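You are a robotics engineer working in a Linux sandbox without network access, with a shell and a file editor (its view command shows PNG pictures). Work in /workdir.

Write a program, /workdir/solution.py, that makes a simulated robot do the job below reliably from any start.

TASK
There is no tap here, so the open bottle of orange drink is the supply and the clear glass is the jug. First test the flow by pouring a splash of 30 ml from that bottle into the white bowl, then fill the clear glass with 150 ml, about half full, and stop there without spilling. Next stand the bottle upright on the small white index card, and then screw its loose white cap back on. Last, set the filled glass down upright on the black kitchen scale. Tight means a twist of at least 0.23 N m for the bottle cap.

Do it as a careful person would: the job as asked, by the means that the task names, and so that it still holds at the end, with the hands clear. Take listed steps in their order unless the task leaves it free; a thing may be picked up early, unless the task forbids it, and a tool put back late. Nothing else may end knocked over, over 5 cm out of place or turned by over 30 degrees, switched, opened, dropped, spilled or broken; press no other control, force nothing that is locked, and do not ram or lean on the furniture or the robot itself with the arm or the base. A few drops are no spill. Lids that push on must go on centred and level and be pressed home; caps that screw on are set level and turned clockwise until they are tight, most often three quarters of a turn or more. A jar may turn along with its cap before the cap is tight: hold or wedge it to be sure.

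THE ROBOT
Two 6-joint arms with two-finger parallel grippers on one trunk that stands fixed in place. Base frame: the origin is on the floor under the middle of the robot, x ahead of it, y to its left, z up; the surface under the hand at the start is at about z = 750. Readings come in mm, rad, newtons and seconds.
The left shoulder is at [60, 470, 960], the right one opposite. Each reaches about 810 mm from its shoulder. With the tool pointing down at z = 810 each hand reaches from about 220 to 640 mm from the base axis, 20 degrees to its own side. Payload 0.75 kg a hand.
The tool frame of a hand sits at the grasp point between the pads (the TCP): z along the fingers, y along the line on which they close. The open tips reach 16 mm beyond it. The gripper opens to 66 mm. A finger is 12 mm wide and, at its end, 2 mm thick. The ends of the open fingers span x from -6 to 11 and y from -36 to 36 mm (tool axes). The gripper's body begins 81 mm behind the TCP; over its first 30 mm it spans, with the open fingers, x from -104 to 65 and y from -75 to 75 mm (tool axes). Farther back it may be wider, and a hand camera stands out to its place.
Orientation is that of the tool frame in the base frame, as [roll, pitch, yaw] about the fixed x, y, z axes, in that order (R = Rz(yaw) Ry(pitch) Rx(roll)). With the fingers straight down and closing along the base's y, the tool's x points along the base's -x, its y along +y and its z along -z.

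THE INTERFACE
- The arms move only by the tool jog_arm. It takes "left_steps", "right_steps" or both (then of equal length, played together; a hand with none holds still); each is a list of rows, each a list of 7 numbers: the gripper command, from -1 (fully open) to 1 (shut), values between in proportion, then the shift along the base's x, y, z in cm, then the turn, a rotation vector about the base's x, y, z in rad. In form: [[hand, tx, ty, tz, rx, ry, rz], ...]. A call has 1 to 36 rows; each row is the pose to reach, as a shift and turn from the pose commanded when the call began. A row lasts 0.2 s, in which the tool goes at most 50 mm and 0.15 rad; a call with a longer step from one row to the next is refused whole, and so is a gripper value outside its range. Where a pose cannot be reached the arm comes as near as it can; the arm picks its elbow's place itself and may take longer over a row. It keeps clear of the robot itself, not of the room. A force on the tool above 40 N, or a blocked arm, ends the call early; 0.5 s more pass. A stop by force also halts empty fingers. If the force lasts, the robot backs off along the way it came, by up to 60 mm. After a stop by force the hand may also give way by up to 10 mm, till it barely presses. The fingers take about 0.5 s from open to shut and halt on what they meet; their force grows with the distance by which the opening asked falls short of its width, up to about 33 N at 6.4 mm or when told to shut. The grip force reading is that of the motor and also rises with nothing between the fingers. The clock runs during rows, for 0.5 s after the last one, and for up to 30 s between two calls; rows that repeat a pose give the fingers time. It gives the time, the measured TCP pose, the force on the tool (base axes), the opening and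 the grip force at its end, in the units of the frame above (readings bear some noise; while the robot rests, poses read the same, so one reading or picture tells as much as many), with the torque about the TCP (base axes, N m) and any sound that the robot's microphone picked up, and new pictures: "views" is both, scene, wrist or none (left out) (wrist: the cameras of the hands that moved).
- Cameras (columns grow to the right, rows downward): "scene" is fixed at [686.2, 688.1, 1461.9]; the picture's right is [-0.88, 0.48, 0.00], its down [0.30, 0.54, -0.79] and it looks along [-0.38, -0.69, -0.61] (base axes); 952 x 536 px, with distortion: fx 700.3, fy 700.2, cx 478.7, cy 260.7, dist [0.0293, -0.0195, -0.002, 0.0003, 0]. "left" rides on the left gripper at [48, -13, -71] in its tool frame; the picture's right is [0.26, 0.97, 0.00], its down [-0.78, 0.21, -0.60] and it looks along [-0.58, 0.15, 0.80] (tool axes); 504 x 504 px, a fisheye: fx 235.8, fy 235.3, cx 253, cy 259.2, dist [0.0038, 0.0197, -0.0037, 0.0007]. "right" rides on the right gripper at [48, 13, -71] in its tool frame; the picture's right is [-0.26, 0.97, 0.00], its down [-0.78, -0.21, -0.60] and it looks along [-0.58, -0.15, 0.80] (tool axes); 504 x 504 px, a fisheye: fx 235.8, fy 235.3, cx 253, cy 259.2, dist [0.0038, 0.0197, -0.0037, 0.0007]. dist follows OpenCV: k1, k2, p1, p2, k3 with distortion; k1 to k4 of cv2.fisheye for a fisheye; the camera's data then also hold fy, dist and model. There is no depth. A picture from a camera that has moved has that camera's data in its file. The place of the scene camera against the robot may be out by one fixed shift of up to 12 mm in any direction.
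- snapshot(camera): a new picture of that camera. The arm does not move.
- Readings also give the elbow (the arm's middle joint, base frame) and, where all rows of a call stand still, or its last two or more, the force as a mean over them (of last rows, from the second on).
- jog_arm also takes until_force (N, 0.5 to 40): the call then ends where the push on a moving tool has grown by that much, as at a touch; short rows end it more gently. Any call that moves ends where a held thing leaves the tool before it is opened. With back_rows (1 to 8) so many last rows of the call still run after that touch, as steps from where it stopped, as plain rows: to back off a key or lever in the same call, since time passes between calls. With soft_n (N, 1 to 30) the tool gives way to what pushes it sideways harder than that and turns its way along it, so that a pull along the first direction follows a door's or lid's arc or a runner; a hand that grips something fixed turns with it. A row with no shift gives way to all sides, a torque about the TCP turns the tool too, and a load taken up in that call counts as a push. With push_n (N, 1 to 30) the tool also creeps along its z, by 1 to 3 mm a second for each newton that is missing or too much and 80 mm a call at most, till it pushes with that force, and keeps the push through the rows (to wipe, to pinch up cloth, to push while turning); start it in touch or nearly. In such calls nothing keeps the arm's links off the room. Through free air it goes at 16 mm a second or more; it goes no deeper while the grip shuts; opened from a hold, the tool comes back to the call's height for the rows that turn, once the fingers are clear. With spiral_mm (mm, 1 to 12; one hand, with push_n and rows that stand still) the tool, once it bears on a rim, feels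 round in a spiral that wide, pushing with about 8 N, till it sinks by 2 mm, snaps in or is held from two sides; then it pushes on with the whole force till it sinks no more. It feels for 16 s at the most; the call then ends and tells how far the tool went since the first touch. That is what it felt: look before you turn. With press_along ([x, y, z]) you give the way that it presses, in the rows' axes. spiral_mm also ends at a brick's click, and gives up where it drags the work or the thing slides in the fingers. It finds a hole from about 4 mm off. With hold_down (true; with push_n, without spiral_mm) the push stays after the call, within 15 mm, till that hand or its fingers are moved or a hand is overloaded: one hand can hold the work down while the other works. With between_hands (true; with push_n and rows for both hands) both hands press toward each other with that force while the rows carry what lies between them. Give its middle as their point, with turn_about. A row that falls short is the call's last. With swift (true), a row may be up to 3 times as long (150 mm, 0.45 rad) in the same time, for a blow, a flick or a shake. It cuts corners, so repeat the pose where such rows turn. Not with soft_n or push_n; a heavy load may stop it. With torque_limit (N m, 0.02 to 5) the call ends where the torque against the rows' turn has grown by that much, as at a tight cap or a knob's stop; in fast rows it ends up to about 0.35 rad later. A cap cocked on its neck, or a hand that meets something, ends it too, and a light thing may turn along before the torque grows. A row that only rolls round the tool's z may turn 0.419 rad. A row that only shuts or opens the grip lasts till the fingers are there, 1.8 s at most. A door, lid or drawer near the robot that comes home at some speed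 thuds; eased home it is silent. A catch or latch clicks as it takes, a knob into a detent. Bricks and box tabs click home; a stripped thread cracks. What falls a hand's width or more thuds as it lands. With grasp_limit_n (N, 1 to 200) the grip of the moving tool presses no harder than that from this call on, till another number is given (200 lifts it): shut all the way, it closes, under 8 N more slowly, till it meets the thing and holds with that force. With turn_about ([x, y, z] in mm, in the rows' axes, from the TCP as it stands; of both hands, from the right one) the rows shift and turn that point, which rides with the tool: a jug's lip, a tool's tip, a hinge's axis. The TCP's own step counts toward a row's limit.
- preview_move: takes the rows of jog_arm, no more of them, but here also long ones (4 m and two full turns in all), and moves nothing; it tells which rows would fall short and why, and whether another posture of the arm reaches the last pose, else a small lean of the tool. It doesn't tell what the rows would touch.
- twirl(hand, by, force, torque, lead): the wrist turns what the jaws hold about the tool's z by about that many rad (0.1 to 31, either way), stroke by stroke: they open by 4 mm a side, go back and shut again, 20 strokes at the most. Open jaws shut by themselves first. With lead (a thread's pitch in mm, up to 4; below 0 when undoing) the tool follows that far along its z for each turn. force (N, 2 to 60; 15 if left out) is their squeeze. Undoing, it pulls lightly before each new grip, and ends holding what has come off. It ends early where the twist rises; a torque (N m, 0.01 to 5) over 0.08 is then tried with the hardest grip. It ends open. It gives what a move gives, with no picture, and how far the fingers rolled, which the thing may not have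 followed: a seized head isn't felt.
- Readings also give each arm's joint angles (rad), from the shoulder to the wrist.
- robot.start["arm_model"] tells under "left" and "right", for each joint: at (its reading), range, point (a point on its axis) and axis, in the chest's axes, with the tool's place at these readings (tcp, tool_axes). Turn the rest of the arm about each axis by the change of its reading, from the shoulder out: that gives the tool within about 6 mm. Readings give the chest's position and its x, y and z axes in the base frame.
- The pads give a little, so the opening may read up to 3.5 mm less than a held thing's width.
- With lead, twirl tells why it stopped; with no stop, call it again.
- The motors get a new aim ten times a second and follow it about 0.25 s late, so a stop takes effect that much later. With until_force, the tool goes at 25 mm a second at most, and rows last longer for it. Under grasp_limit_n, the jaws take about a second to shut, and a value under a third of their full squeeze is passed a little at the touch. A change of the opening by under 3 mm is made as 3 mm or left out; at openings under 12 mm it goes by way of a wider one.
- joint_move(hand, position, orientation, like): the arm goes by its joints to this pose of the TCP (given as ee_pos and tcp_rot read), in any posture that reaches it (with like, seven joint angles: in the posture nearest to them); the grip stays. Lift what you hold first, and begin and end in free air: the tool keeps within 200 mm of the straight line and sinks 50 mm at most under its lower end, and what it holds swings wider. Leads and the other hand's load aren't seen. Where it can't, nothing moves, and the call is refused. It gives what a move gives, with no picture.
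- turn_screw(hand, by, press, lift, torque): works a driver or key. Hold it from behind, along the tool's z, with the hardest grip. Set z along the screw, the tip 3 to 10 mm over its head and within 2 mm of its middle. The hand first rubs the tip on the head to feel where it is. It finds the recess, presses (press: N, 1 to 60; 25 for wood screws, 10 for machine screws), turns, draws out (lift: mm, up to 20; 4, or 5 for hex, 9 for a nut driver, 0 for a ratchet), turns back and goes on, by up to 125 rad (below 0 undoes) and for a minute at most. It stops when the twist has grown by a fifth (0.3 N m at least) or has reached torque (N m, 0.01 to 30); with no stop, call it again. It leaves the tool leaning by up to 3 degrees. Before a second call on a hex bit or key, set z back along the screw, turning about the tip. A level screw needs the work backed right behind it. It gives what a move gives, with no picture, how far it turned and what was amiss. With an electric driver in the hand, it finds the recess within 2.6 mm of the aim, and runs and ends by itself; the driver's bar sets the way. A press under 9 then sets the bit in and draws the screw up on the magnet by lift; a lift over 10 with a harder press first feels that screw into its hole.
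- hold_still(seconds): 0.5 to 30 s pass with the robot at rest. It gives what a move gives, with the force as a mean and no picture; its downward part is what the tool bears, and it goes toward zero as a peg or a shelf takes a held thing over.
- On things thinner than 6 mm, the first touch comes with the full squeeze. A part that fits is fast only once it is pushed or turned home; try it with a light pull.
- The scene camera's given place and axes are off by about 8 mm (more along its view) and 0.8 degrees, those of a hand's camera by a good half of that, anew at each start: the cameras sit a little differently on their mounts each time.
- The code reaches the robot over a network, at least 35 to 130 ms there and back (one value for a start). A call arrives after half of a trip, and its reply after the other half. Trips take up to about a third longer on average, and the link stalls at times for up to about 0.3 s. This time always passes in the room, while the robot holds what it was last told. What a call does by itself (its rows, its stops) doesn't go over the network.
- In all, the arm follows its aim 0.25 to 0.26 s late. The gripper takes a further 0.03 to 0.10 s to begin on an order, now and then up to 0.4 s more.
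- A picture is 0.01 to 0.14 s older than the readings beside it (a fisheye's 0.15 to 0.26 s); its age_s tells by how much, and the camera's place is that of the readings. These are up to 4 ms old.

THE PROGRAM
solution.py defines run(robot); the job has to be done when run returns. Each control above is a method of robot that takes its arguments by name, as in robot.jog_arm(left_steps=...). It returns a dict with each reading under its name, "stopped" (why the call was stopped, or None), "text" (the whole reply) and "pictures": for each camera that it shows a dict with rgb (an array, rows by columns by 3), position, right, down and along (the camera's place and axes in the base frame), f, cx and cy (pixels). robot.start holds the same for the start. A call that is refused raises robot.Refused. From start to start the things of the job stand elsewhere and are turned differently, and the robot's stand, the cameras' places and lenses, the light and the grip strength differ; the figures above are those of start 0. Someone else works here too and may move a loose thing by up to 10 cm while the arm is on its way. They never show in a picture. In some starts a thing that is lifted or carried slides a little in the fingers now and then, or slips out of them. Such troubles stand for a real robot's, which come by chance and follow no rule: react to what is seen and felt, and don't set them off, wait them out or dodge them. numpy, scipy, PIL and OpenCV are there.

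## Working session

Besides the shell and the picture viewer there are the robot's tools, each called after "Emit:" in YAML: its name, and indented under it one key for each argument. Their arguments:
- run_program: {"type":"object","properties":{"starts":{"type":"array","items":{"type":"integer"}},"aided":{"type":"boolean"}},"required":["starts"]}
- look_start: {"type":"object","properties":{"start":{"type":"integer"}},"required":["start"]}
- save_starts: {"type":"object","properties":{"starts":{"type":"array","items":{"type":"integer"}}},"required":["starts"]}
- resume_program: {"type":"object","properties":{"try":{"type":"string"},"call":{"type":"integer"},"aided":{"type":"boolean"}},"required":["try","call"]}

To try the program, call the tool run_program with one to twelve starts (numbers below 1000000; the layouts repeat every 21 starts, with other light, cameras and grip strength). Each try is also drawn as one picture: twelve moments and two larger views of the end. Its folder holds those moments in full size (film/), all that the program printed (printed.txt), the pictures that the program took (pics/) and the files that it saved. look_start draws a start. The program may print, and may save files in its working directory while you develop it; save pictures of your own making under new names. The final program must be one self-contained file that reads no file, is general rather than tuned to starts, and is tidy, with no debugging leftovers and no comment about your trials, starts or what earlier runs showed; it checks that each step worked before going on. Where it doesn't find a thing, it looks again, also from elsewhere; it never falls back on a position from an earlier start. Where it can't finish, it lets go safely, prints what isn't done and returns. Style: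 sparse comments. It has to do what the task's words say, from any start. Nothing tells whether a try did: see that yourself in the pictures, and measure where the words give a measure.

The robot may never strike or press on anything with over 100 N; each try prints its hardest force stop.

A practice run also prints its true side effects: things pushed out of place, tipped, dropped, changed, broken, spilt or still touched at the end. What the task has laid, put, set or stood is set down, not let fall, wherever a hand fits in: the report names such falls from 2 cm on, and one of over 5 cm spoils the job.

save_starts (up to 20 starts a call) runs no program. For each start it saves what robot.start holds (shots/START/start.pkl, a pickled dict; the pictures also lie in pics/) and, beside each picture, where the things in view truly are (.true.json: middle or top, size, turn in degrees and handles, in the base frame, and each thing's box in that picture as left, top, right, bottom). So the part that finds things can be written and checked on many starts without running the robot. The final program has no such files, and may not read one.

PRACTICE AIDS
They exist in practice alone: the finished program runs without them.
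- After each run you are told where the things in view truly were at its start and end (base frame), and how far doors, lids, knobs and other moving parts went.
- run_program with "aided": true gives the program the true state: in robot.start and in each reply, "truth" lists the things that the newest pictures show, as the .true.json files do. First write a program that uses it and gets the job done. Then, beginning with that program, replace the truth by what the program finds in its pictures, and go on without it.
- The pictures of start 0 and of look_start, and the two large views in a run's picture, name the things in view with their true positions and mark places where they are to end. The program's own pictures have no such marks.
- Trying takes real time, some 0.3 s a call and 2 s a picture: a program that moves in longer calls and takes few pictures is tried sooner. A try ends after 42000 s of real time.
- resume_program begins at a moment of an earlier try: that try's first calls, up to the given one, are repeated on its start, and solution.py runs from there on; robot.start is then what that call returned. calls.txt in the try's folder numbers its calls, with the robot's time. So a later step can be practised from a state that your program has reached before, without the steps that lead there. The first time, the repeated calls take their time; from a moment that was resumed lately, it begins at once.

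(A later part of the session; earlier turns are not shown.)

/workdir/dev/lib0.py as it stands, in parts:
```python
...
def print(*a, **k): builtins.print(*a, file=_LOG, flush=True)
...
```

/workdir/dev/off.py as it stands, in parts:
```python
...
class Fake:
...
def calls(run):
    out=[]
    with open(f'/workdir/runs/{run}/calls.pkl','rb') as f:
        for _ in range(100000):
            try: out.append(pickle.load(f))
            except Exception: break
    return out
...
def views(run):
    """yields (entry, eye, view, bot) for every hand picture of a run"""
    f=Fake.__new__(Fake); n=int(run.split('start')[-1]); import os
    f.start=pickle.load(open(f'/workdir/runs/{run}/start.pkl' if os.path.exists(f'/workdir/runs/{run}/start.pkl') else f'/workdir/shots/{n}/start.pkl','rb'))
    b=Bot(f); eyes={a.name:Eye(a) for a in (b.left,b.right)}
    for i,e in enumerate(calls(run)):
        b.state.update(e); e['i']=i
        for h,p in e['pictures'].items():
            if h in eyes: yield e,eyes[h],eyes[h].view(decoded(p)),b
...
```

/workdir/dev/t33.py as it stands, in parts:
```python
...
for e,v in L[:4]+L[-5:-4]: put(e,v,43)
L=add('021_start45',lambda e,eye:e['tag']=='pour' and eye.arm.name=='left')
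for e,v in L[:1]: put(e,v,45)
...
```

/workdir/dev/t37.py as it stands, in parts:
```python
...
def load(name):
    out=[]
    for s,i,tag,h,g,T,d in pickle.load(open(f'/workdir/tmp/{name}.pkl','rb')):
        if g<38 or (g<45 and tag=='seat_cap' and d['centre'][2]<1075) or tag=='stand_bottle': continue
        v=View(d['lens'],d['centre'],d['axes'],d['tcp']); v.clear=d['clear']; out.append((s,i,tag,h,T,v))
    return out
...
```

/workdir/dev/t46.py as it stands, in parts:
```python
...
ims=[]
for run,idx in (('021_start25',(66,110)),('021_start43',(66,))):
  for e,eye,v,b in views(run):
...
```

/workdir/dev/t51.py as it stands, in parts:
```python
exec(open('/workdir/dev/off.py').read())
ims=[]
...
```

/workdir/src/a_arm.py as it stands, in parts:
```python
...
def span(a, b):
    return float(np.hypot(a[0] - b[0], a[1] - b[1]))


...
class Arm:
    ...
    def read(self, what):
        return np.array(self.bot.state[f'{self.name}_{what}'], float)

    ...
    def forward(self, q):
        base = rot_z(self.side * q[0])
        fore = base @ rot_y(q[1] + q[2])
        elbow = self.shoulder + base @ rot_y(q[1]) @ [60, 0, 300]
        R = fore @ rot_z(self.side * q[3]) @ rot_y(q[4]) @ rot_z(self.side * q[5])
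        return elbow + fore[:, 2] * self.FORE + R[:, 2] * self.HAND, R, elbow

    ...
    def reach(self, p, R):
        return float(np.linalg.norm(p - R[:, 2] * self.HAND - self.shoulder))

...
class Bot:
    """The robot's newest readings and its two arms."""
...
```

```bash
cd /workdir; for n in 0 1 11 12 41; do echo == $n; grep -E "ring-cap|off_neck|STROKE|STOP|find tighten_cap|find (hold_bottle|survey) bottle|TROUBLE" runs/022_start$n/log.txt | sed -n '2,$p' | grep -v "find tighten_cap cap [01]\.[089]" | sed -E -e 's/ +/ /g' -e 's/stopped in row.*limit at//' -e 's/\(the readings.*//' -e 's/card\[.*//' | cut -c1-220 | head -34; done
```

```text
== 0
 find hold_bottle bottle 0.89 [ 481.9 -202.2 940.1] up [-1.8 0.1] d 6.23
 find hold_bottle bottle 0.89 [ 480.4 -203.5 943.4] up [-1.4 -0. ] d 2.02
 find hold_bottle bottle 0.85 [ 477. -203.7 945. ] up [-1.2 0.3] d 3.42
 ring-cap [ 0.6 -1.4 -51.1] true [ -1. -2. -50.5]
 off_neck [-2.1 -5.2 0. ] true [ -3. -5. -32.5] cap[474,-201,964]y-130t0 bottle[471,-206,854]y-15t0
 off_neck [3. 3.8 0. ] true [ 0. 0. -32.5] cap[472,-206,964]y-130t1 bottle[472,-206,854]y-15t1
 off_neck [-1.1 -5.1 0. ] true [ -1. -4. -32.5] cap[473,-202,964]y-130t0 bottle[472,-206,854]y-15t0
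 off_neck [-1.8 0.6 0. ] true [ -2. 2. -32.5] cap[474,-208,964]y-130t1 bottle[472,-206,854]y-15t0
 off_neck [ 1.2 -0.6 0. ] true [ 0. -1. -32.5] cap[472,-205,964]y-130t1 bottle[472,-206,854]y-14t1
STROKE False of 1.4 turned 1.41 twists [] left 52.5 F [14.1 6.8 14.5] bottle[473,-206,854]y-14t1 cap[474,-205,954]y150t1 
STROKE False of 1.4 turned 2.81 twists [] left 53.3 F [10.7 5.1 13.5] bottle[472,-206,854]y-14t1 cap[473,-205,953]y70t1 
STROKE False of 1.4 turned 4.21 twists [] left 54.8 F [ 6.6 2. 11.1] bottle[472,-206,854]y-14t0 cap[473,-206,952]y-12t1 
STOP 404.8 tighten_cap  40 N 
STROKE False of 1.4 turned 4.37 twists [-0.12] left 52.9 F [-14.6 -8.4 -7.4] bottle[472,-207,854]y-14t0 cap[472,-207,952]y-20t0 
TROUBLE Trouble tighten_cap joint_move was refused: it found no way there; nothing moved
STOP 415.3 tighten_cap  40 N 
STROKE False of 1.4 turned 4.48 twists [-0.17] left 53.6 F [-9.4 -4.5 -5.8] bottle[471,-207,854]y-14t0 cap[472,-207,952]y-27t0 
TROUBLE Trouble tighten_cap joint_move was refused: it found no way there; nothing moved
STOP 425.7 tighten_cap  40 N 
STROKE False of 1.4 turned 4.59 twists [-0.13] left 53.6 F [-16.9 -9.3 -10.3] bottle[471,-207,854]y-14t0 cap[471,-207,952]y-33t0 
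TROUBLE Trouble tighten_cap joint_move was refused: it found no way there; nothing moved
STOP 439.2 tighten_cap  40 N 
STROKE False of 1.4 turned 4.68 twists [-0.04] left 53.3 F [-12.4 -7. -1.1] bottle[471,-207,854]y-14t0 cap[471,-207,952]y-39t0 
TROUBLE Trouble tighten_cap joint_move was refused: it found no way there; nothing moved
TROUBLE Trouble tighten_cap the cap did not get tight
== 1
 find hold_bottle bottle 0.86 [ 487.8 -195.6 937. ] up [-1.6 -0.2] d 7.89
 find hold_bottle bottle 0.85 [ 487.1 -195.8 940.2] up [-1. -0.1] d 0.71
 find hold_bottle bottle 0.86 [ 484.2 -195.3 941.7] up [-0.8 -0.3] d 2.92
 find hold_bottle bottle 0.84 [ 484.9 -194.9 941.7] up [-0.8 0.1] d 0.77
 ring-cap [ -1.4 -0.7 -43.1] true [ -2. -2. -41.5]
 off_neck [-0.9 -6.1 0. ] true [ -1. -6. -32.5] cap[480,-192,964]y-120t0 bottle[479,-198,854]y78t0
 off_neck [ 1.5 -0.1 0. ] true [ 0. -1. -31.5] cap[480,-197,963]y-120t2 bottle[480,-198,854]y78t0
 off_neck [-0. 0. 0.] true [ -2. 0. -27.5] cap[481,-198,959]y-119t14 bottle[479,-198,854]y79t0
TROUBLE Slid seat_cap the cap has turned in the fingers
 find hold_bottle bottle 0.86 [ 488.8 -194.8 936.7] up [-1.6 -0.2] d 15.46
 find hold_bottle bottle 0.86 [ 488. -195. 940.4] up [-1.1 0.2] d 0.8
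 find hold_bottle bottle 0.86 [ 484.4 -194.8 940.6] up [-0.7 -0. ] d 3.61
 ring-cap [ -0. 0.8 -42.3] true [ -1. 1. -44.5]
 off_neck [ 0. -3.7 0. ] true [ -2. -4. -32.5] cap[481,-194,964]y-109t0 bottle[479,-198,854]y81t0
STROKE False of 1.4 turned 1.4 twists [] left 46.8 F [-10.7 -9. 1.5] bottle[479,-199,854]y81t0 cap[479,-199,954]y170t0 
STROKE False of 1.4 turned 2.79 twists [] left 45.8 F [-12. -10.1 -0.2] bottle[479,-199,854]y81t0 cap[479,-199,953]y91t0 
STROKE False of 1.4 turned 4.2 twists [] left 44.4 F [-14.1 -10.7 0.3] bottle[479,-199,854]y81t0 cap[480,-198,952]y10t0 
STOP 521.0 tighten_cap  40 N 
STROKE False of 1.4 turned 4.36 twists [-0.01] left 43.0 F [-3.4 -2.4 2. ] bottle[479,-199,854]y81t0 cap[479,-199,952]y2t0 
STOP 531.5 tighten_cap  40 N 
STROKE False of 1.4 turned 4.46 twists [-0.12] left 41.4 F [-8.5 -4.2 -1.8] bottle[480,-199,854]y81t0 cap[480,-199,952]y-4t0 
STOP 544.7 tighten_cap  48 N 
STROKE False of 1.4 turned 4.49 twists [-0.01] left 39.8 F [7. 3.1 6.6] bottle[480,-198,854]y81t0 cap[481,-198,952]y-5t0 
 find hold_bottle bottle 0.7 [ 499.8 -211.8 946.4] up [-0.4 -0.9] d 33.28
 find hold_bottle bottle 0.61 [ 485.6 -198.3 939.5] up [-1.2 -0.5] d 19.53
 find hold_bottle bottle 0.48 [ 492.9 -207.6 933.7] up [-0. -1.8] d 11.8
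STROKE True of 1.4 turned 4.59 twists [0.49] left 58.8 F [16.2 5.2 35.1] bottle[479,-199,853]y81t0 cap[479,-199,951]y-10t0 
== 11
 find hold_bottle bottle 0.84 [ 560.2 -158.1 940.2] up [-0.2 2.1] d 9.08
 find hold_bottle bottle 0.84 [ 560.8 -159.3 941.6] up [0.3 2. ] d 1.36
 find hold_bottle bottle 0.8 [ 558.7 -159. 943.3] up [0.7 1.9] d 2.12
 ring-cap [ -1. -1.8 -46.1] true [ -4. -2. -45.5]
 off_neck [-2.7 -6.9 0. ] true [ -6. -7. -32.5] cap[557,-157,964]y-124t0 bottle[551,-164,854]y170t0
 off_neck [1.3 0.6 0. ] true [ -2. 0. -31.5] cap[554,-164,964]y-124t2 bottle[552,-164,855]y171t1
 off_neck [-1.8 -1.2 0. ] true [ -5. -1. -32.5] cap[556,-163,964]y-123t1 bottle[551,-164,854]y171t0
 off_neck [1.1 2.5 0. ] true [ -3. 2. -32.5] cap[555,-166,964]y-123t1 bottle[552,-164,854]y171t1
 off_neck [-1. -2.8 0. ] true [ -4. -2. -32.5] cap[556,-162,964]y-123t1 bottle[552,-164,854]y172t0
 off_neck [1.2 0.4 0. ] true [ -2. 1. -32.5] cap[554,-165,964]y-123t2 bottle[552,-164,854]y172t0
 off_neck [0.7 1.3 0. ] true [ -3. 2. -32.5] cap[555,-166,964]y-122t2 bottle[552,-164,854]y172t0
 off_neck [-0.4 -2.4 0. ] true [ -4. -2. -32.5] cap[556,-163,964]y-122t1 bottle[552,-165,854]y172t0
 off_neck [ 0.8 -0.3 0. ] true [ -2. -1. -32.5] cap[554,-164,964]y-121t1 bottle[552,-165,854]y172t0
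 off_neck [-1.9 1.2 0. ] true [ -5. 1. -32.5] cap[557,-166,964]y-121t1 bottle[552,-165,854]y172t0
 off_neck [ 4.1 -1.5 0. ] true [ 1. -1. -32.5] cap[551,-163,964]y-120t1 bottle[552,-164,854]y172t0
 off_neck [-2.3 0.8 0. ] true [ -5. 1. -32.5] cap[557,-165,964]y-120t0 bottle[552,-164,854]y172t0
TROUBLE Slid seat_cap the cap did not go onto the neck
 find hold_bottle bottle 0.85 [ 562.9 -160.1 937.7] up [-0.2 1.5] d 22.49
 find hold_bottle bottle 0.83 [ 562.5 -159.9 940.8] up [0.4 2.1] d 0.46
 find hold_bottle bottle 0.81 [ 560.8 -160.7 941.9] up [0.7 1.9] d 1.77
 ring-cap [ -0.9 0.5 -42.1] true [ -4. 1. -42.5]
 off_neck [-1.9 -8. 0. ] true [ -3. -7. -32.5] cap[556,-157,964]y-131t0 bottle[553,-164,854]y173t0
 off_neck [-1.3 1.4 0. ] true [ -3. 1. -33.5] cap[556,-166,965]y-131t1 bottle[553,-165,854]y173t0
STROKE False of 1.4 turned 1.41 twists [] left 56.0 F [-13.7 -12.1 3.9] bottle[553,-165,854]y174t0 cap[553,-165,954]y150t0 
STROKE False of 1.4 turned 2.81 twists [] left 55.7 F [-14. -12.4 2.2] bottle[553,-165,854]y174t0 cap[554,-164,953]y69t0 
STROKE False of 1.4 turned 4.23 twists [] left 55.7 F [-13.8 -12.3 0.6] bottle[553,-165,854]y174t0 cap[553,-165,952]y-12t0 
STROKE True of 1.4 turned 5.07 twists [0.42, 0.52, 0.62, 0.6, 0.53, 0.73, 0.71] left 55.1 F [12.2 5.1 27.6] bottle[552,-165,854]y174t0 cap[552,-166,951]y-41t1 
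 find survey bottle 0.67 [ 569.5 -153.5 947.5] up [ 2.3 -0.5] d 120.65
 find survey bottle 0.68 [ 561.6 -166. 931.4] up [ 1.9 -0.5] d 148.99
== 12
 find hold_bottle bottle 0.87 [ 450.2 -246.8 935.9] up [3.3 2.9] d 13.67
 find hold_bottle bottle 0.84 [ 449.3 -247.9 940.4] up [3.7 2.8] d 1.42
 find hold_bottle bottle 0.85 [ 447.1 -248.1 942.3] up [3.1 2. ] d 2.17
 ring-cap [ -1.2 -0.7 -34.2] true [ -2. -2. -34.5]
 off_neck [-1.7 -4.7 0. ] true [ -2. -6. -32.5] cap[459,-238,964]y-137t1 bottle[457,-244,854]y-114t0
STROKE False of 1.4 turned 1.4 twists [] left 57.6 F [15.1 6.3 18.1] bottle[457,-244,854]y-115t0 cap[456,-244,954]y144t0 
 find tighten_cap cap 0.78 [ 454. -247.8 967. ] up [-2.4 0.5] d 2.26
 find hold_bottle bottle 0.65 [ 449. -255. 939.] up [2.8 2.4] d 31.93
 find hold_bottle bottle 0.55 [ 461.4 -272.3 951.9] up [2.2 1.8] d 21.28
 find survey bottle 0.5 [ 468.8 -129.6 927.5] up [ 1.7 -3.1] d 213.13
 find survey bottle 0.53 [ 441.2 -108.8 941.9] up [-3.1 -0.5] d 230.14
 find survey bottle 0.5 [602.2 150.9 933.4] up [-1.8 5.1] d 189.46
 find survey bottle 0.47 [606.4 303.3 939.7] up [-1.8 1. ] d 192.38
TROUBLE Trouble survey the bottle was not found
== 41
TROUBLE Slid onto_card what the right hand holds has slid
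 find hold_bottle bottle 0.86 [ 471.8 -216.7 933.9] up [2.3 2.1] d 19.94
 find hold_bottle bottle 0.85 [ 475.1 -219. 938.3] up [3.3 1.3] d 4.01
 find hold_bottle bottle 0.79 [ 469.8 -221.6 940.1] up [4.1 1.9] d 5.91
 ring-cap [ -1.1 -0.8 -41.3] true [ -4. -2. -44.5]
 off_neck [-1.9 -6. 0. ] true [ -5. -7. -32.5] cap[458,-227,965]y-102t1 bottle[453,-234,855]y-20t2
 off_neck [0.6 0.7 0. ] true [ -3. 0. -31.5] cap[456,-234,964]y-102t1 bottle[453,-234,855]y-20t2
 off_neck [1.2 0.6 0. ] true [ -3. -1. -32.5] cap[457,-233,965]y-102t2 bottle[454,-234,855]y-19t3
 off_neck [ 1. -1.2 0. ] true [ -3. -2. -31.5] cap[458,-231,964]y-101t4 bottle[455,-233,855]y-19t3
 off_neck [-1.9 -0. 0. ] true [ -4. 0. -31.5] cap[459,-233,964]y-101t4 bottle[455,-233,855]y-19t3
 off_neck [ 1.6 -0.1 0. ] true [ -2. -1. -33.5] cap[457,-232,966]y-101t3 bottle[455,-233,855]y-19t3
 off_neck [ 1.2 -0.8 0. ] true [ -4. -1. -30.5] cap[459,-232,963]y-101t4 bottle[455,-233,855]y-19t3
STROKE False of 1.4 turned 1.38 twists [] left 53.6 F [10.3 5.5 17.8] bottle[454,-234,855]y-19t2 cap[458,-232,955]y-172t2 
 find hold_bottle bottle 0.71 [ 492.2 -238.2 942.9] up [3.5 0.4] d 46.28
 find hold_bottle bottle 0.67 [ 479.4 -242.6 933.7] up [0.5 1.5] d 13.53
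 find hold_bottle bottle 0.54 [ 489. -245.6 950.5] up [ 1.1 -1.1] d 10.03
 find survey bottle 0.65 [ 445.2 -240.4 938.1] up [2.4 0.2] d 320.76
 find survey bottle 0.51 [553.9 213. 918.7] up [ 2.7 -1.9] d 210.73
 find survey bottle 0.57 [544.5 -30.5 941.6] up [0.8 0.1] d 284.54
 find survey bottle 0.56 [630.7 252.3 945.2] up [-3.3 -1.6] d 237.88
TROUBLE Trouble survey the bottle was not found
```

```bash
cd /workdir; cat > dev/t52.py <<'E'
exec(open('/workdir/dev/off.py').read())
import os
np.set_printoptions(precision=2)
def rel(a,q):
    p,R,el=a.forward(q); s=a.shoulder; w=p-R[:,2]*a.HAND
    return f"tcp {p.round()} wrist {(w-s).round()} d{span(w,s):.0f} block {(p+R@[-104,0,-96]-s).round()} d{span(p+R@[-104,0,-96],s):.0f} q {q}"
for run in ('021_start45','022_start45','021_start43','022_start2'):
    f=Fake.__new__(Fake); f.start=pickle.load(open(f'/workdir/runs/{run}/start.pkl','rb')); b=Bot(f); C=calls(run); out=[]
    for i,e in enumerate(C):
        b.state.update(e); a=b.left
        if e['control']=='jog_arm' and a.reach(a.p,a.R)<275: out.append(f"{run} {i} {e['tag'][:6]} {rel(a,a.q)}")
    print('\n'.join(out[-5:]))
best=[]
for r in glob.glob('/workdir/runs/0[12]*/calls.pkl'):
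    run=r.split('/')[-2]
    if not os.path.exists(f'/workdir/runs/{run}/start.pkl'): continue
    f=Fake.__new__(Fake); f.start=pickle.load(open(f'/workdir/runs/{run}/start.pkl','rb')); b=Bot(f)
    for e in calls(run):
        b.state.update(e)
        for a in (b.left,b.right): best.append((a.reach(a.p,a.R),run,a.name,e['tag'],rel(a,a.q)))
for x in sorted(best)[:40:8]: print(x)
E
timeout 500 python3 dev/t52.py; python3 - <<'E'
import cv2,numpy as np,glob
f=sorted(glob.glob('/workdir/runs/022_start2/film/*')); print(f[-4:])
a=cv2.imread('/workdir/start0/pics/000_scene.png'); b=cv2.imread(f[-3]); b=cv2.resize(b,(952,int(952*b.shape[0]/b.shape[1])))
cv2.imwrite('/workdir/view/f3.png',np.vstack([a,b]))
E
```

```text
021_start45 50 pour tcp [ 297.  422. 1008.] wrist [  75. -165.   48.] d181 block [111. -37. -16.] d117 q [ 1.15 -0.11  2.71 -1.4   1.67 -1.45]
021_start45 52 pour tcp [ 285.  438. 1008.] wrist [  62. -148.   49.] d160 block [ 99. -21. -17.] d102 q [ 1.17 -0.18  2.78 -1.38  1.68 -1.42]
021_start45 53 pour tcp [ 284.  439. 1010.] wrist [  61. -147.   50.] d160 block [ 99. -22. -17.] d101 q [ 1.18 -0.19  2.78 -1.37  1.69 -1.41]
021_start45 54 pour tcp [ 283.  441. 1011.] wrist [  61. -145.   51.] d157 block [ 99. -21. -17.] d101 q [ 1.18 -0.2   2.79 -1.38  1.69 -1.4 ]
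021_start45 55 pour tcp [ 283.  442. 1011.] wrist [  60. -144.   51.] d157 block [ 99. -20. -17.] d101 q [ 1.18 -0.2   2.79 -1.38  1.69 -1.4 ]
022_start45 56 take_b tcp [ 238.  418. 1083.] wrist [-18. -83. 139.] d85 block [ 76. -70.  27.] d103 q [ 1.79 -0.91  2.79 -1.37  1.9  -1.2 ]
022_start45 57 take_b tcp [ 223.  355. 1013.] wrist [ -34. -143.   66.] d147 block [  62. -129.  -45.] d143 q [ 1.8  -0.31  2.8  -1.23  1.74 -0.61]
022_start45 59 take_b tcp [247. 371. 982.] wrist [ -10. -129.   36.] d129 block [  85. -111.  -75.] d140 q [ 1.65 -0.2   2.89 -1.34  1.61 -0.48]
022_start45 60 take_b tcp [249. 371. 981.] wrist [  -8. -128.   34.] d129 block [  86. -110.  -76.] d140 q [ 1.64 -0.19  2.9  -1.35  1.6  -0.47]
022_start45 61 take_b tcp [249. 370. 980.] wrist [  -8. -130.   34.] d130 block [  86. -111.  -77.] d141 q [ 1.64 -0.18  2.89 -1.35  1.6  -0.47]
021_start43 137 pour tcp [ 371.  327. 1002.] wrist [ 122. -207.   47.] d241 block [192. -94. -16.] d214 q [ 1.04  0.05  2.51 -1.73  1.44 -1.53]
021_start43 139 pour tcp [ 416.  425. 1000.] wrist [ 167. -109.   46.] d199 block [236.   4. -17.] d236 q [ 0.58 -0.05  2.65 -2.15  1.22 -1.41]
021_start43 140 pour tcp [ 414.  425. 1003.] wrist [ 165. -110.   47.] d198 block [235.   3. -16.] d235 q [ 0.59 -0.06  2.65 -2.14  1.23 -1.4 ]
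021_start43 142 pour tcp [ 416.  417. 1058.] wrist [ 166. -113.  102.] d200 block [262. -80.  -4.] d274 q [ 0.6  -0.27  2.58 -2.05  1.08 -0.74]
021_start43 143 pour tcp [ 416.  417. 1058.] wrist [ 165. -112.  102.] d200 block [261. -80.  -4.] d273 q [ 0.6  -0.27  2.58 -2.05  1.08 -0.74]
022_start2 42 pour tcp [261. 346. 989.] wrist [  55. -246.   90.] d252 block [  61. -122.   10.] d136 q [ 1.35 -0.06  2.43 -1.02  1.66 -1.75]
022_start2 43 pour tcp [261. 348. 992.] wrist [  56. -244.   93.] d250 block [  61. -122.   12.] d136 q [ 1.35 -0.08  2.43 -1.01  1.67 -1.74]
022_start2 44 pour tcp [261. 348. 990.] wrist [  56. -246.   89.] d252 block [  61. -122.   10.] d136 q [ 1.35 -0.06  2.43 -1.02  1.67 -1.74]
022_start2 45 pour tcp [ 327.  361. 1061.] wrist [  92. -204.  115.] d224 block [ 175. -156.    4.] d235 q [ 1.15 -0.22  2.48 -1.47  1.58 -0.9 ]
022_start2 46 pour tcp [ 327.  361. 1061.] wrist [  92. -204.  114.] d224 block [ 175. -155.    3.] d234 q [ 1.15 -0.22  2.48 -1.47  1.58 -0.9 ]
(100.88919412767324, '021_start1', 'left', 'pour', 'tcp [ 323.  484. 1002.] wrist [ 74. -51.  45.] d90 block [144.  63. -17.] d157 q [ 0.6  -0.44  3.   -2.12  1.22 -1.44]')
(102.38003175461043, '021_start1', 'left', 'pour', 'tcp [ 325.  483. 1003.] wrist [ 76. -51.  46.] d91 block [146.  62. -16.] d158 q [ 0.6  -0.44  3.   -2.13  1.22 -1.43]')
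(113.09665231795006, '021_start1', 'left', 'pour', 'tcp [ 321.  462. 1008.] wrist [ 71. -71.  52.] d100 block [142.  41. -12.] d148 q [ 0.78 -0.44  2.96 -1.95  1.29 -1.5 ]')
(116.36464815740543, '021_start43', 'left', 'pour', 'tcp [ 324.  460. 1006.] wrist [ 75. -74.  50.] d105 block [145.  39. -13.] d150 q [ 0.78 -0.4   2.95 -1.96  1.29 -1.49]')
(126.74048426585357, '021_start41', 'left', 'pour', 'tcp [295. 382. 997.] wrist [  37. -112.   46.] d118 block [127. -17. -20.] d128 q [ 1.25 -0.31  2.92 -1.72  1.43 -1.46]')
['/workdir/runs/022_start2/film/08_65s.png', '/workdir/runs/022_start2/film/09_71s.png', '/workdir/runs/022_start2/film/10_80s.png', '/workdir/runs/022_start2/film/11_81s.png']
```

View /workdir/view/f3.png

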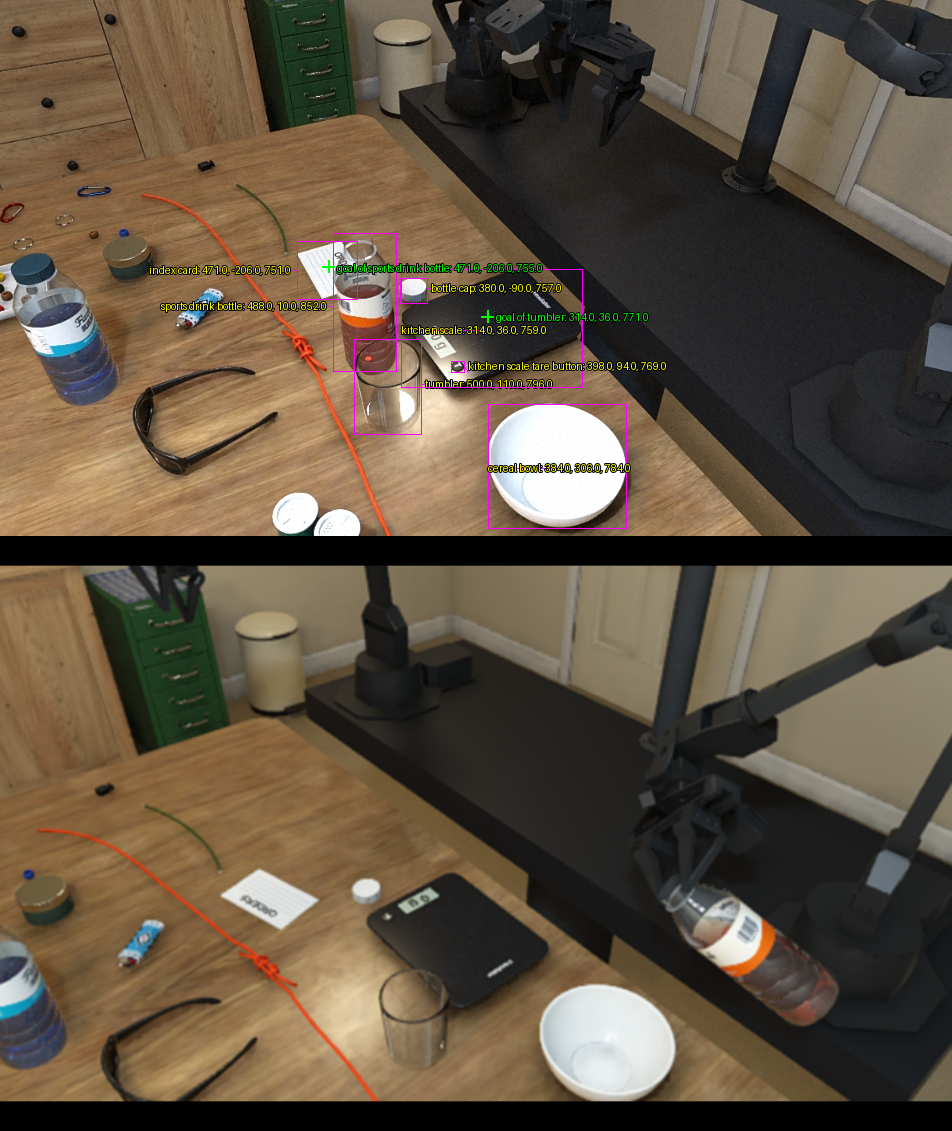

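```bash
cd /workdir; wc -l src/*.py; cat src/a_arm.py
```

```text
  406 src/a_arm.py
  327 src/b_vision.py
  173 src/c_pour.py
  603 src/d_job.py
 1509 total
"""Pour 30 ml into the bowl and 150 ml into the glass, cap the bottle on the card, set the glass on the scale.

Lengths are in mm and angles in rad, in the base frame, unless a name says otherwise.
"""
import re
from collections import namedtuple
from contextlib import suppress

import cv2
import numpy as np
from scipy.ndimage import map_coordinates
from scipy.spatial.transform import Rotation

TABLE = 750.0
UP = np.array([0.0, 0.0, 1.0])


class Trouble(Exception):
    """A step did not work and could not be mended."""


class Lost(Trouble):
    """A held thing has left the fingers."""


class Slid(Trouble):
    """A held thing has slid so far that it has to be gripped anew."""


def rot(vector):
    return Rotation.from_rotvec(np.array(vector, float)).as_matrix()


def rotvec(matrix):
    return Rotation.from_matrix(matrix).as_rotvec()


def rot_y(angle):
    return rot([0, angle, 0])


def rot_z(angle):
    return rot([0, 0, angle])


def tilt_to(up):
    return Rotation.align_vectors([up], [UP])[0].as_matrix()


def heading(angle):
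    return np.array([np.cos(angle), np.sin(angle), 0.0])


def at(xy, z):
    return np.array([xy[0], xy[1], z], float)


def span(a, b):
    return float(np.hypot(a[0] - b[0], a[1] - b[1]))


def tool(yaw, pitch, roll=0.0):
    """Fingers along yaw, pitched below the horizontal; the camera is below at roll 0 and on top at roll pi."""
    z = heading(yaw) * np.cos(pitch) - UP * np.sin(pitch)
    y = heading(yaw + np.pi / 2)
    return np.stack([np.cross(y, z), y, z], 1) @ rot_z(roll)


def ease(count):
    u = np.arange(1, count + 1) / count
    return 0.6 * u + 0.4 * u * u * (3 - 2 * u)


class Arm:
    """Moves one arm along joint paths, commanding ahead of each joint's sag and friction."""

    UPPER, KINK, FORE, HAND = np.hypot(60, 300), np.arctan2(60, 300), 300.0, 199.7
    LOW = np.array([-3.0, -1.8, 0.3, -3.0, 0.06, -2.9])
    HIGH = np.array([3.0, 1.215, 3.05, 3.0, 2.17, 2.9])
    STIFFNESS = np.array([145e3, 220e3])
    EASY_REACH = 545.0
    CLEAR = TABLE + 235
    PARKED = np.array([0.1, 0.1, 1.3, 0.0, 1.7, 0.0])
    BALLS = np.array([[x, 0, -96] for x in (-84, -50, 0, 45)] + [[48, 0, -87], [0, 0, -150], [0, 0, -200]]
                     + [[3, s * y, z] for y, z in ((30, -96), (56, -96), (44, -50), (38, -22), (34, 4)) for s in (-1, 1)])
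    RADII = np.array([22.0] * 13 + [15.0] * 2 + [9.0] * 2)

    def __init__(self, bot, name):
        self.bot, self.name = bot, name
        self.side = 1.0 if name == 'right' else -1.0
        start = bot.state
        self.shoulder = np.array(start['chest position']) + start['arm_model'][name]['point'][1]
        self.sag = np.array([0.0, 0.025, 0.006, 0.0, 0.003, 0.0])
        self.friction = np.array([0.003, 0.021, 0.008, 0.003, 0.006, 0.003])
        self.aim, self.aim_known = self.q, False
        self.grip = -1.0
        self.load = 0.0
        self.held_width = None

    def read(self, what):
        return np.array(self.bot.state[f'{self.name}_{what}'], float)

    @property
    def q(self):
        return np.delete(self.read('joint angles'), 2)

    @property
    def p(self):
        return self.forward(self.q)[0]

    @property
    def R(self):
        return self.forward(self.q)[1]

    @property
    def opening(self):
        return float(self.read('grip_width'))

    def forward(self, q):
        base = rot_z(self.side * q[0])
        fore = base @ rot_y(q[1] + q[2])
        elbow = self.shoulder + base @ rot_y(q[1]) @ [60, 0, 300]
        R = fore @ rot_z(self.side * q[3]) @ rot_y(q[4]) @ rot_z(self.side * q[5])
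        return elbow + fore[:, 2] * self.FORE + R[:, 2] * self.HAND, R, elbow

    def inverse(self, p, R):
        w = p - R[:, 2] * self.HAND - self.shoulder
        cos = np.clip((w @ w - self.UPPER ** 2 - self.FORE ** 2) / (2 * self.UPPER * self.FORE), -1, 1)
        bend = np.arccos(cos)
        lift = np.arctan2(np.hypot(w[0], w[1]), w[2]) - np.arctan2(self.FORE * np.sin(bend), self.UPPER + self.FORE * cos)
        return self.with_wrist([self.side * np.arctan2(w[1], w[0]), lift - self.KINK, bend + self.KINK], R)

    def with_wrist(self, q, R):
        M = (rot_z(self.side * q[0]) @ rot_y(q[1] + q[2])).T @ R
        wrist = [self.side * np.arctan2(M[1, 2], M[0, 2]), np.arccos(np.clip(M[2, 2], -1, 1)),
                 self.side * np.arctan2(M[2, 1], -M[2, 0])]
        return np.r_[q[:3], wrist]

    def bearing(self, p):
        return float(np.arctan2(p[1] - self.shoulder[1], p[0] - self.shoulder[0]))

    def reach(self, p, R):
        return float(np.linalg.norm(p - R[:, 2] * self.HAND - self.shoulder))

    def can(self, p, R, reach=EASY_REACH):
        q, spare = self.inverse(p, R), np.array([0, 0, 0, 0.15, 0.12, 0.15])
        return self.reach(p, R) <= reach and bool(np.all(q > self.LOW + spare) and np.all(q < self.HIGH - spare))

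    def lowest(self, p, R):
        return ((p + self.BALLS @ R.T)[:, 2] - self.RADII).min()

    def room(self, p, R, place, radius, top):
        """The gap between the hand and an upright cylinder."""
        balls = p + self.BALLS @ R.T
        aside = np.hypot(balls[:, 0] - place[0], balls[:, 1] - place[1]) - radius
        return float((np.hypot(np.maximum(aside, 0), np.maximum(balls[:, 2] - top, 0)) - self.RADII).min())

    def room_to(self, p, R, other_p, other_R):
        """The gap between the two hands in these poses."""
        mine, theirs = p + self.BALLS @ R.T, other_p + self.BALLS @ other_R.T
        return float((np.linalg.norm(mine[:, None] - theirs, axis=2) - self.RADII[:, None] - self.RADII).min())

    def yielding(self, q, force):
        """How far the joints give way to a downward force on the tool."""
        p, _, elbow = self.forward(q)
        levers = np.array([span(p, self.shoulder), span(p, self.shoulder) - span(elbow, self.shoulder)])
        return np.r_[0, force * levers / self.STIFFNESS, 0, 0, 0]

    def take_over(self):
        """Make the commanded pose a known one, as it is not at the start or after a stop of either arm."""
        self.aim = self.q - self.sag
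        aim = self.aim - self.yielding(self.q, self.load)
        p, R, _ = self.forward(aim)
        with suppress(Trouble):
            self.bot.call('joint_move', hand=self.name, position=p.tolist(),
                          orientation=Rotation.from_matrix(R).as_euler('xyz').tolist(), like=self.read('joint angles').tolist())
            self.aim, self.aim_known = aim, True

    def send(self, aims, **options):
        """Command these joint angles, a row each; gives the reason for a stop, or None."""
        rows, last = [], self.aim
        for aim in aims:
            (a, A, _), (b, B, _) = self.forward(last), self.forward(aim)
            count = int(max(np.linalg.norm(b - a) / 46, np.linalg.norm(rotvec(B @ A.T)) / 0.135)) + 1
            rows += [last + (aim - last) * (i + 1) / count for i in range(count)]
            last = aim
        for first in range(0, len(rows), 36):
            p0, R0, _ = self.forward(self.aim)
            poses = [self.forward(q) for q in rows[first:first + 36]]
            steps = [[self.grip, *((p - p0) / 10).tolist(), *rotvec(R @ R0.T).tolist()] for p, R, _ in poses]
            reply = self.bot.call('jog_arm', **{f'{self.name}_steps': steps}, **options)
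            stopped = reply['stopped']
            short = reply.get(f'{self.name} hand out of reach, approached as far as the arm can') or ''
            done = int(re.findall(r'row (\d+)', short)[-1]) if 'would meet' in short else len(steps)
            self.aim = rows[first + done - 1]
            for arm in (self.bot.left, self.bot.right) if stopped else ():
                arm.aim, arm.aim_known = arm.q - arm.sag, False
            self.check_hold(stopped or '')
            if stopped or done < len(steps):
                return stopped or short
        return None

    def check_hold(self, stopped):
        if self.held_width is None:
            return
        if 'held thing left' in stopped or self.opening < self.held_width - 10:
            self.held_width, self.load = None, 0.0
            raise Lost(f'the {self.name} hand lost what it held')
        if self.opening < self.held_width - 1.8:
            self.held_width = self.opening
            raise Slid(f'what the {self.name} hand holds has slid')

    def follow(self, path, press=0.0, learn=True, lean=0, rest=1, **options):
        """Follow joint angles. press: newtons downward; lean: the way that shoulder and elbow both push."""
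        if not self.aim_known:
            self.take_over()
        start, way = self.q, np.zeros(6)
        passed, aims = start.copy(), []
        for q in path:
            moved = np.abs(q - passed) > 0.0012
            way[moved], passed[moved] = np.sign(q - passed)[moved], q[moved]
            if lean:
                way[1:3] = lean
            if press:
                way[1], way[2] = 1, way[2] or 1
            aim = q - self.sag - self.yielding(q, self.load - press) + way * self.friction
            aims.append(np.where(way == 0, self.aim, aim))
        stopped = self.send(aims + aims[-1:] * rest, **options)
        if learn and self.aim_known and not stopped and not press:
            error = self.q - path[-1]
            valid = (way != 0) & ((np.abs(self.q - start) > 0.001) | (error * way < 0)) & (np.abs(error) < 0.04)
            self.sag += 0.55 * error * valid
            self.friction = np.maximum(self.friction - 0.25 * error * way * valid, 0.001)
        return stopped

    def straight(self, p, R, step, turn, about):
        p0, R0, _ = self.forward(self.q)
        w = rotvec(R @ R0.T)
        a, b = p0 + R0 @ about, p + R @ about
        path = []
        for u in ease(int(max(np.linalg.norm(b - a) / step, np.linalg.norm(w) / turn)) + 1):
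            Ru = rot(w * u) @ R0
            path.append(self.inverse(a + (b - a) * u - Ru @ about, Ru))
        if np.any(path[-1] < self.LOW) or np.any(path[-1] > self.HIGH):
            raise Trouble(f'the {self.name} hand cannot reach {np.round(p).tolist()}')
        return path

    def line(self, p, R=None, step=25.0, turn=0.08, within=4.0, about=(0, 0, 0), **options):
        """A straight move through free air; step and turn are per row of 0.2 s."""
        R = self.R if R is None else R
        for attempt in range(4):
            stopped = self.follow(self.straight(p, R, step, turn, np.array(about, float)), **options)
            if stopped:
                if attempt >= 2:
                    raise Trouble(f'the {self.name} arm was stopped: {stopped}')
                step, turn = step / 2, turn / 2
            elif np.linalg.norm(self.p - p) < within and np.linalg.norm(rotvec(R @ self.R.T)) < 0.01 * within:
                return
        if np.linalg.norm(self.p - p) > 15:
            raise Trouble(f'the {self.name} arm did not arrive')

    def raised(self, q):
        """These joint angles, with the shoulder turned up until the hand is above everything on the table."""
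        q, R = np.array(q, float), self.forward(q)[1]
        for _ in range(4):
            p = self.forward(q)[0]
            missing = self.CLEAR - self.lowest(p, R)
            if missing > 0.5:
                q = self.with_wrist(q - [0, missing / span(p - R[:, 2] * self.HAND, self.shoulder), 0, 0, 0, 0], R)
        return q

    def swing(self, q, step=0.11, shape=np.array, **options):
        """A move by the joints; shape may alter the angles along the way."""
        for _ in range(3):
            start = self.q
            path = [shape(start + (q - start) * u) for u in ease(int(np.abs(q - start).max() / step) + 1)]
            stopped = self.follow(path, **options)
            if not stopped:
                return
            step /= 2
        raise Trouble(f'the {self.name} arm was stopped: {stopped}')

    def lifted(self, q):
        """Like raised, but the wrist keeps its angles."""
        p, R, _ = self.forward(q)
        missing = max(self.CLEAR - self.lowest(p, R), 0)
        return q - [0, missing / max(span(p, self.shoulder), 150), 0, 0, 0, 0]

    def travel(self, q):
        """Up, over everything and down to these joint angles, with nothing in the hand that could spill."""
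        up, over = self.raised(self.q), self.raised(q)
        if np.abs(up - self.q).max() > 0.005:
            self.swing(up, 0.06, lean=-1)
        self.draw_in(self.EASY_REACH)
        self.swing(over, shape=self.lifted)
        if np.abs(over - q).max() > 0.005:
            self.swing(q, 0.05)

    def park(self):
        self.travel(self.PARKED)

    def stretch(self, p, R):
        """Near full stretch, shoulder and elbow turning against each other read as a large force: go up and over."""
        def level(q):
            return self.with_wrist(q, R)

        for _ in range(2):
            start, goal = self.q, self.inverse(p, R)
            goal = level(np.minimum(goal, self.HIGH))
            shoulder, elbow = (goal - start)[1:3]
            if shoulder * elbow < 0 and abs(elbow) > 0.02:
                over = level([goal[0], min(start[1], goal[1]), min(start[2], goal[2])])
                self.swing(over, 0.05, level, lean=-1)
                if self.q[1] - over[1] > 0.07:
                    raise Trouble(f'the {self.name} arm does not rise')
                shoulder = 1
            self.swing(goal, 0.04, level, lean=np.sign(shoulder))
            if np.linalg.norm(self.p - self.forward(goal)[0]) < 4:
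                return

    def draw_in(self, reach, height=None):
        p, R = at(self.p, height or self.p[2]), self.R
        if self.reach(p, R) > reach + 10:
            wrist = p - R[:, 2] * self.HAND - self.shoulder
            self.stretch(p - at(wrist, 0) * (1 - np.sqrt(reach ** 2 - wrist[2] ** 2) / np.hypot(*wrist[:2])), R)
        elif height:
            self.line(p, step=18)

    def burden(self, q):
        """The shoulder's work, as a distance. Beyond about 590 it can hold the load but not raise it."""
        p, R, _ = self.forward(q)
        return (p - R[:, 2] * (self.HAND - 98) - self.shoulder) @ heading(self.side * q[0]) + 39 * (self.load - 4.4)

    def pick_up(self, rise):
        """Lift straight up or, far out, by the elbow, which is strong enough at any distance."""
        R, top, path = self.R, self.p[2] + rise, [self.q]
        if self.burden(self.q) < 560:
            return self.line(at(self.p, top), step=6, within=6)
        for row in range(1, 30):
            if self.forward(path[-1])[0][2] < top:
                path.append(self.with_wrist(path[-1] - [0, 0, min(0.005 * row, 0.02), 0, 0, 0], R))
        self.follow(path, learn=False, lean=-1)

    def folded(self, turn, bearing):
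        """The joint angles with the hand turned outward by so much and the TCP on this bearing."""
        q = self.with_wrist(self.q, rot_z(-self.side * turn) @ self.R)
        return q + [self.side * (bearing - self.bearing(self.forward(q)[0])), 0, 0, 0, 0, 0]

    def hoist(self, height, room):
        """Raise a load that hangs clear of the table, folding the hand in where the shoulder needs that.

        room(p) tells how free a place on the way is.
        """
        for limit in (572, 545, 520):
            start = self.bearing(self.p)
            turn = next((turn for turn in np.arange(0, 1.6, 0.1) if self.burden(self.folded(turn, start)) < limit), 1.6)
            if turn:
                ways = [[self.folded(turn * u, start + aside * u) for u in ease(int(turn / 0.07) + 1)]
                        for aside in sorted(np.arange(-0.3, 0.31, 0.05), key=abs)]
                self.follow(max(ways, key=lambda way: sum(room(self.forward(q)[0]) for q in way)), learn=False, lean=-1)
            q, R = self.q, self.R
            self.follow([self.with_wrist(q - [0, rise, 0, 0, 0, 0], R) for rise in (0.01, 0.025, 0.04, 0.05)], learn=False, lean=-1)
            if q[1] - self.q[1] > 0.028:
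                self.draw_in(505, height)
                return
        raise Trouble(f'the {self.name} arm cannot raise the load')

    def lower(self, floor, step=4.0):
        """Go down until something bears the hand, at most to this height; gives whether it did."""
        p, R = self.p, self.R
        for z in np.arange(p[2] - step, floor - step, -step):
            stopped = self.follow([self.inverse(at(p, z), R)], learn=False, lean=1)
            if stopped or self.p[2] - z > 7:
                self.relax()
                return True
        return False

    def relax(self):
        """Stay here, pressing no more than the hand's load does."""
        self.send([self.q - self.sag] * 2)

    def set_opening(self, width, **options):
        self.grip = float(np.clip(1 - width / 33, -1, 1))
        self.send([self.aim] * 4, **options)
        return self.opening

    def release(self, width=66.0):
        self.held_width, self.load = None, 0.0
        self.set_opening(width)


class Bot:
    """The robot's newest readings and its two arms."""

    def __init__(self, robot):
        self.robot = robot
        self.state = dict(robot.start)
        self.left, self.right = Arm(self, 'left'), Arm(self, 'right')

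    def call(self, control, **arguments):
        try:
            reply = getattr(self.robot, control)(**arguments)
        except self.robot.Refused as refusal:
            raise Trouble(f'{control} was refused: {refusal}') from refusal
        self.state.update(reply)
        return reply
```

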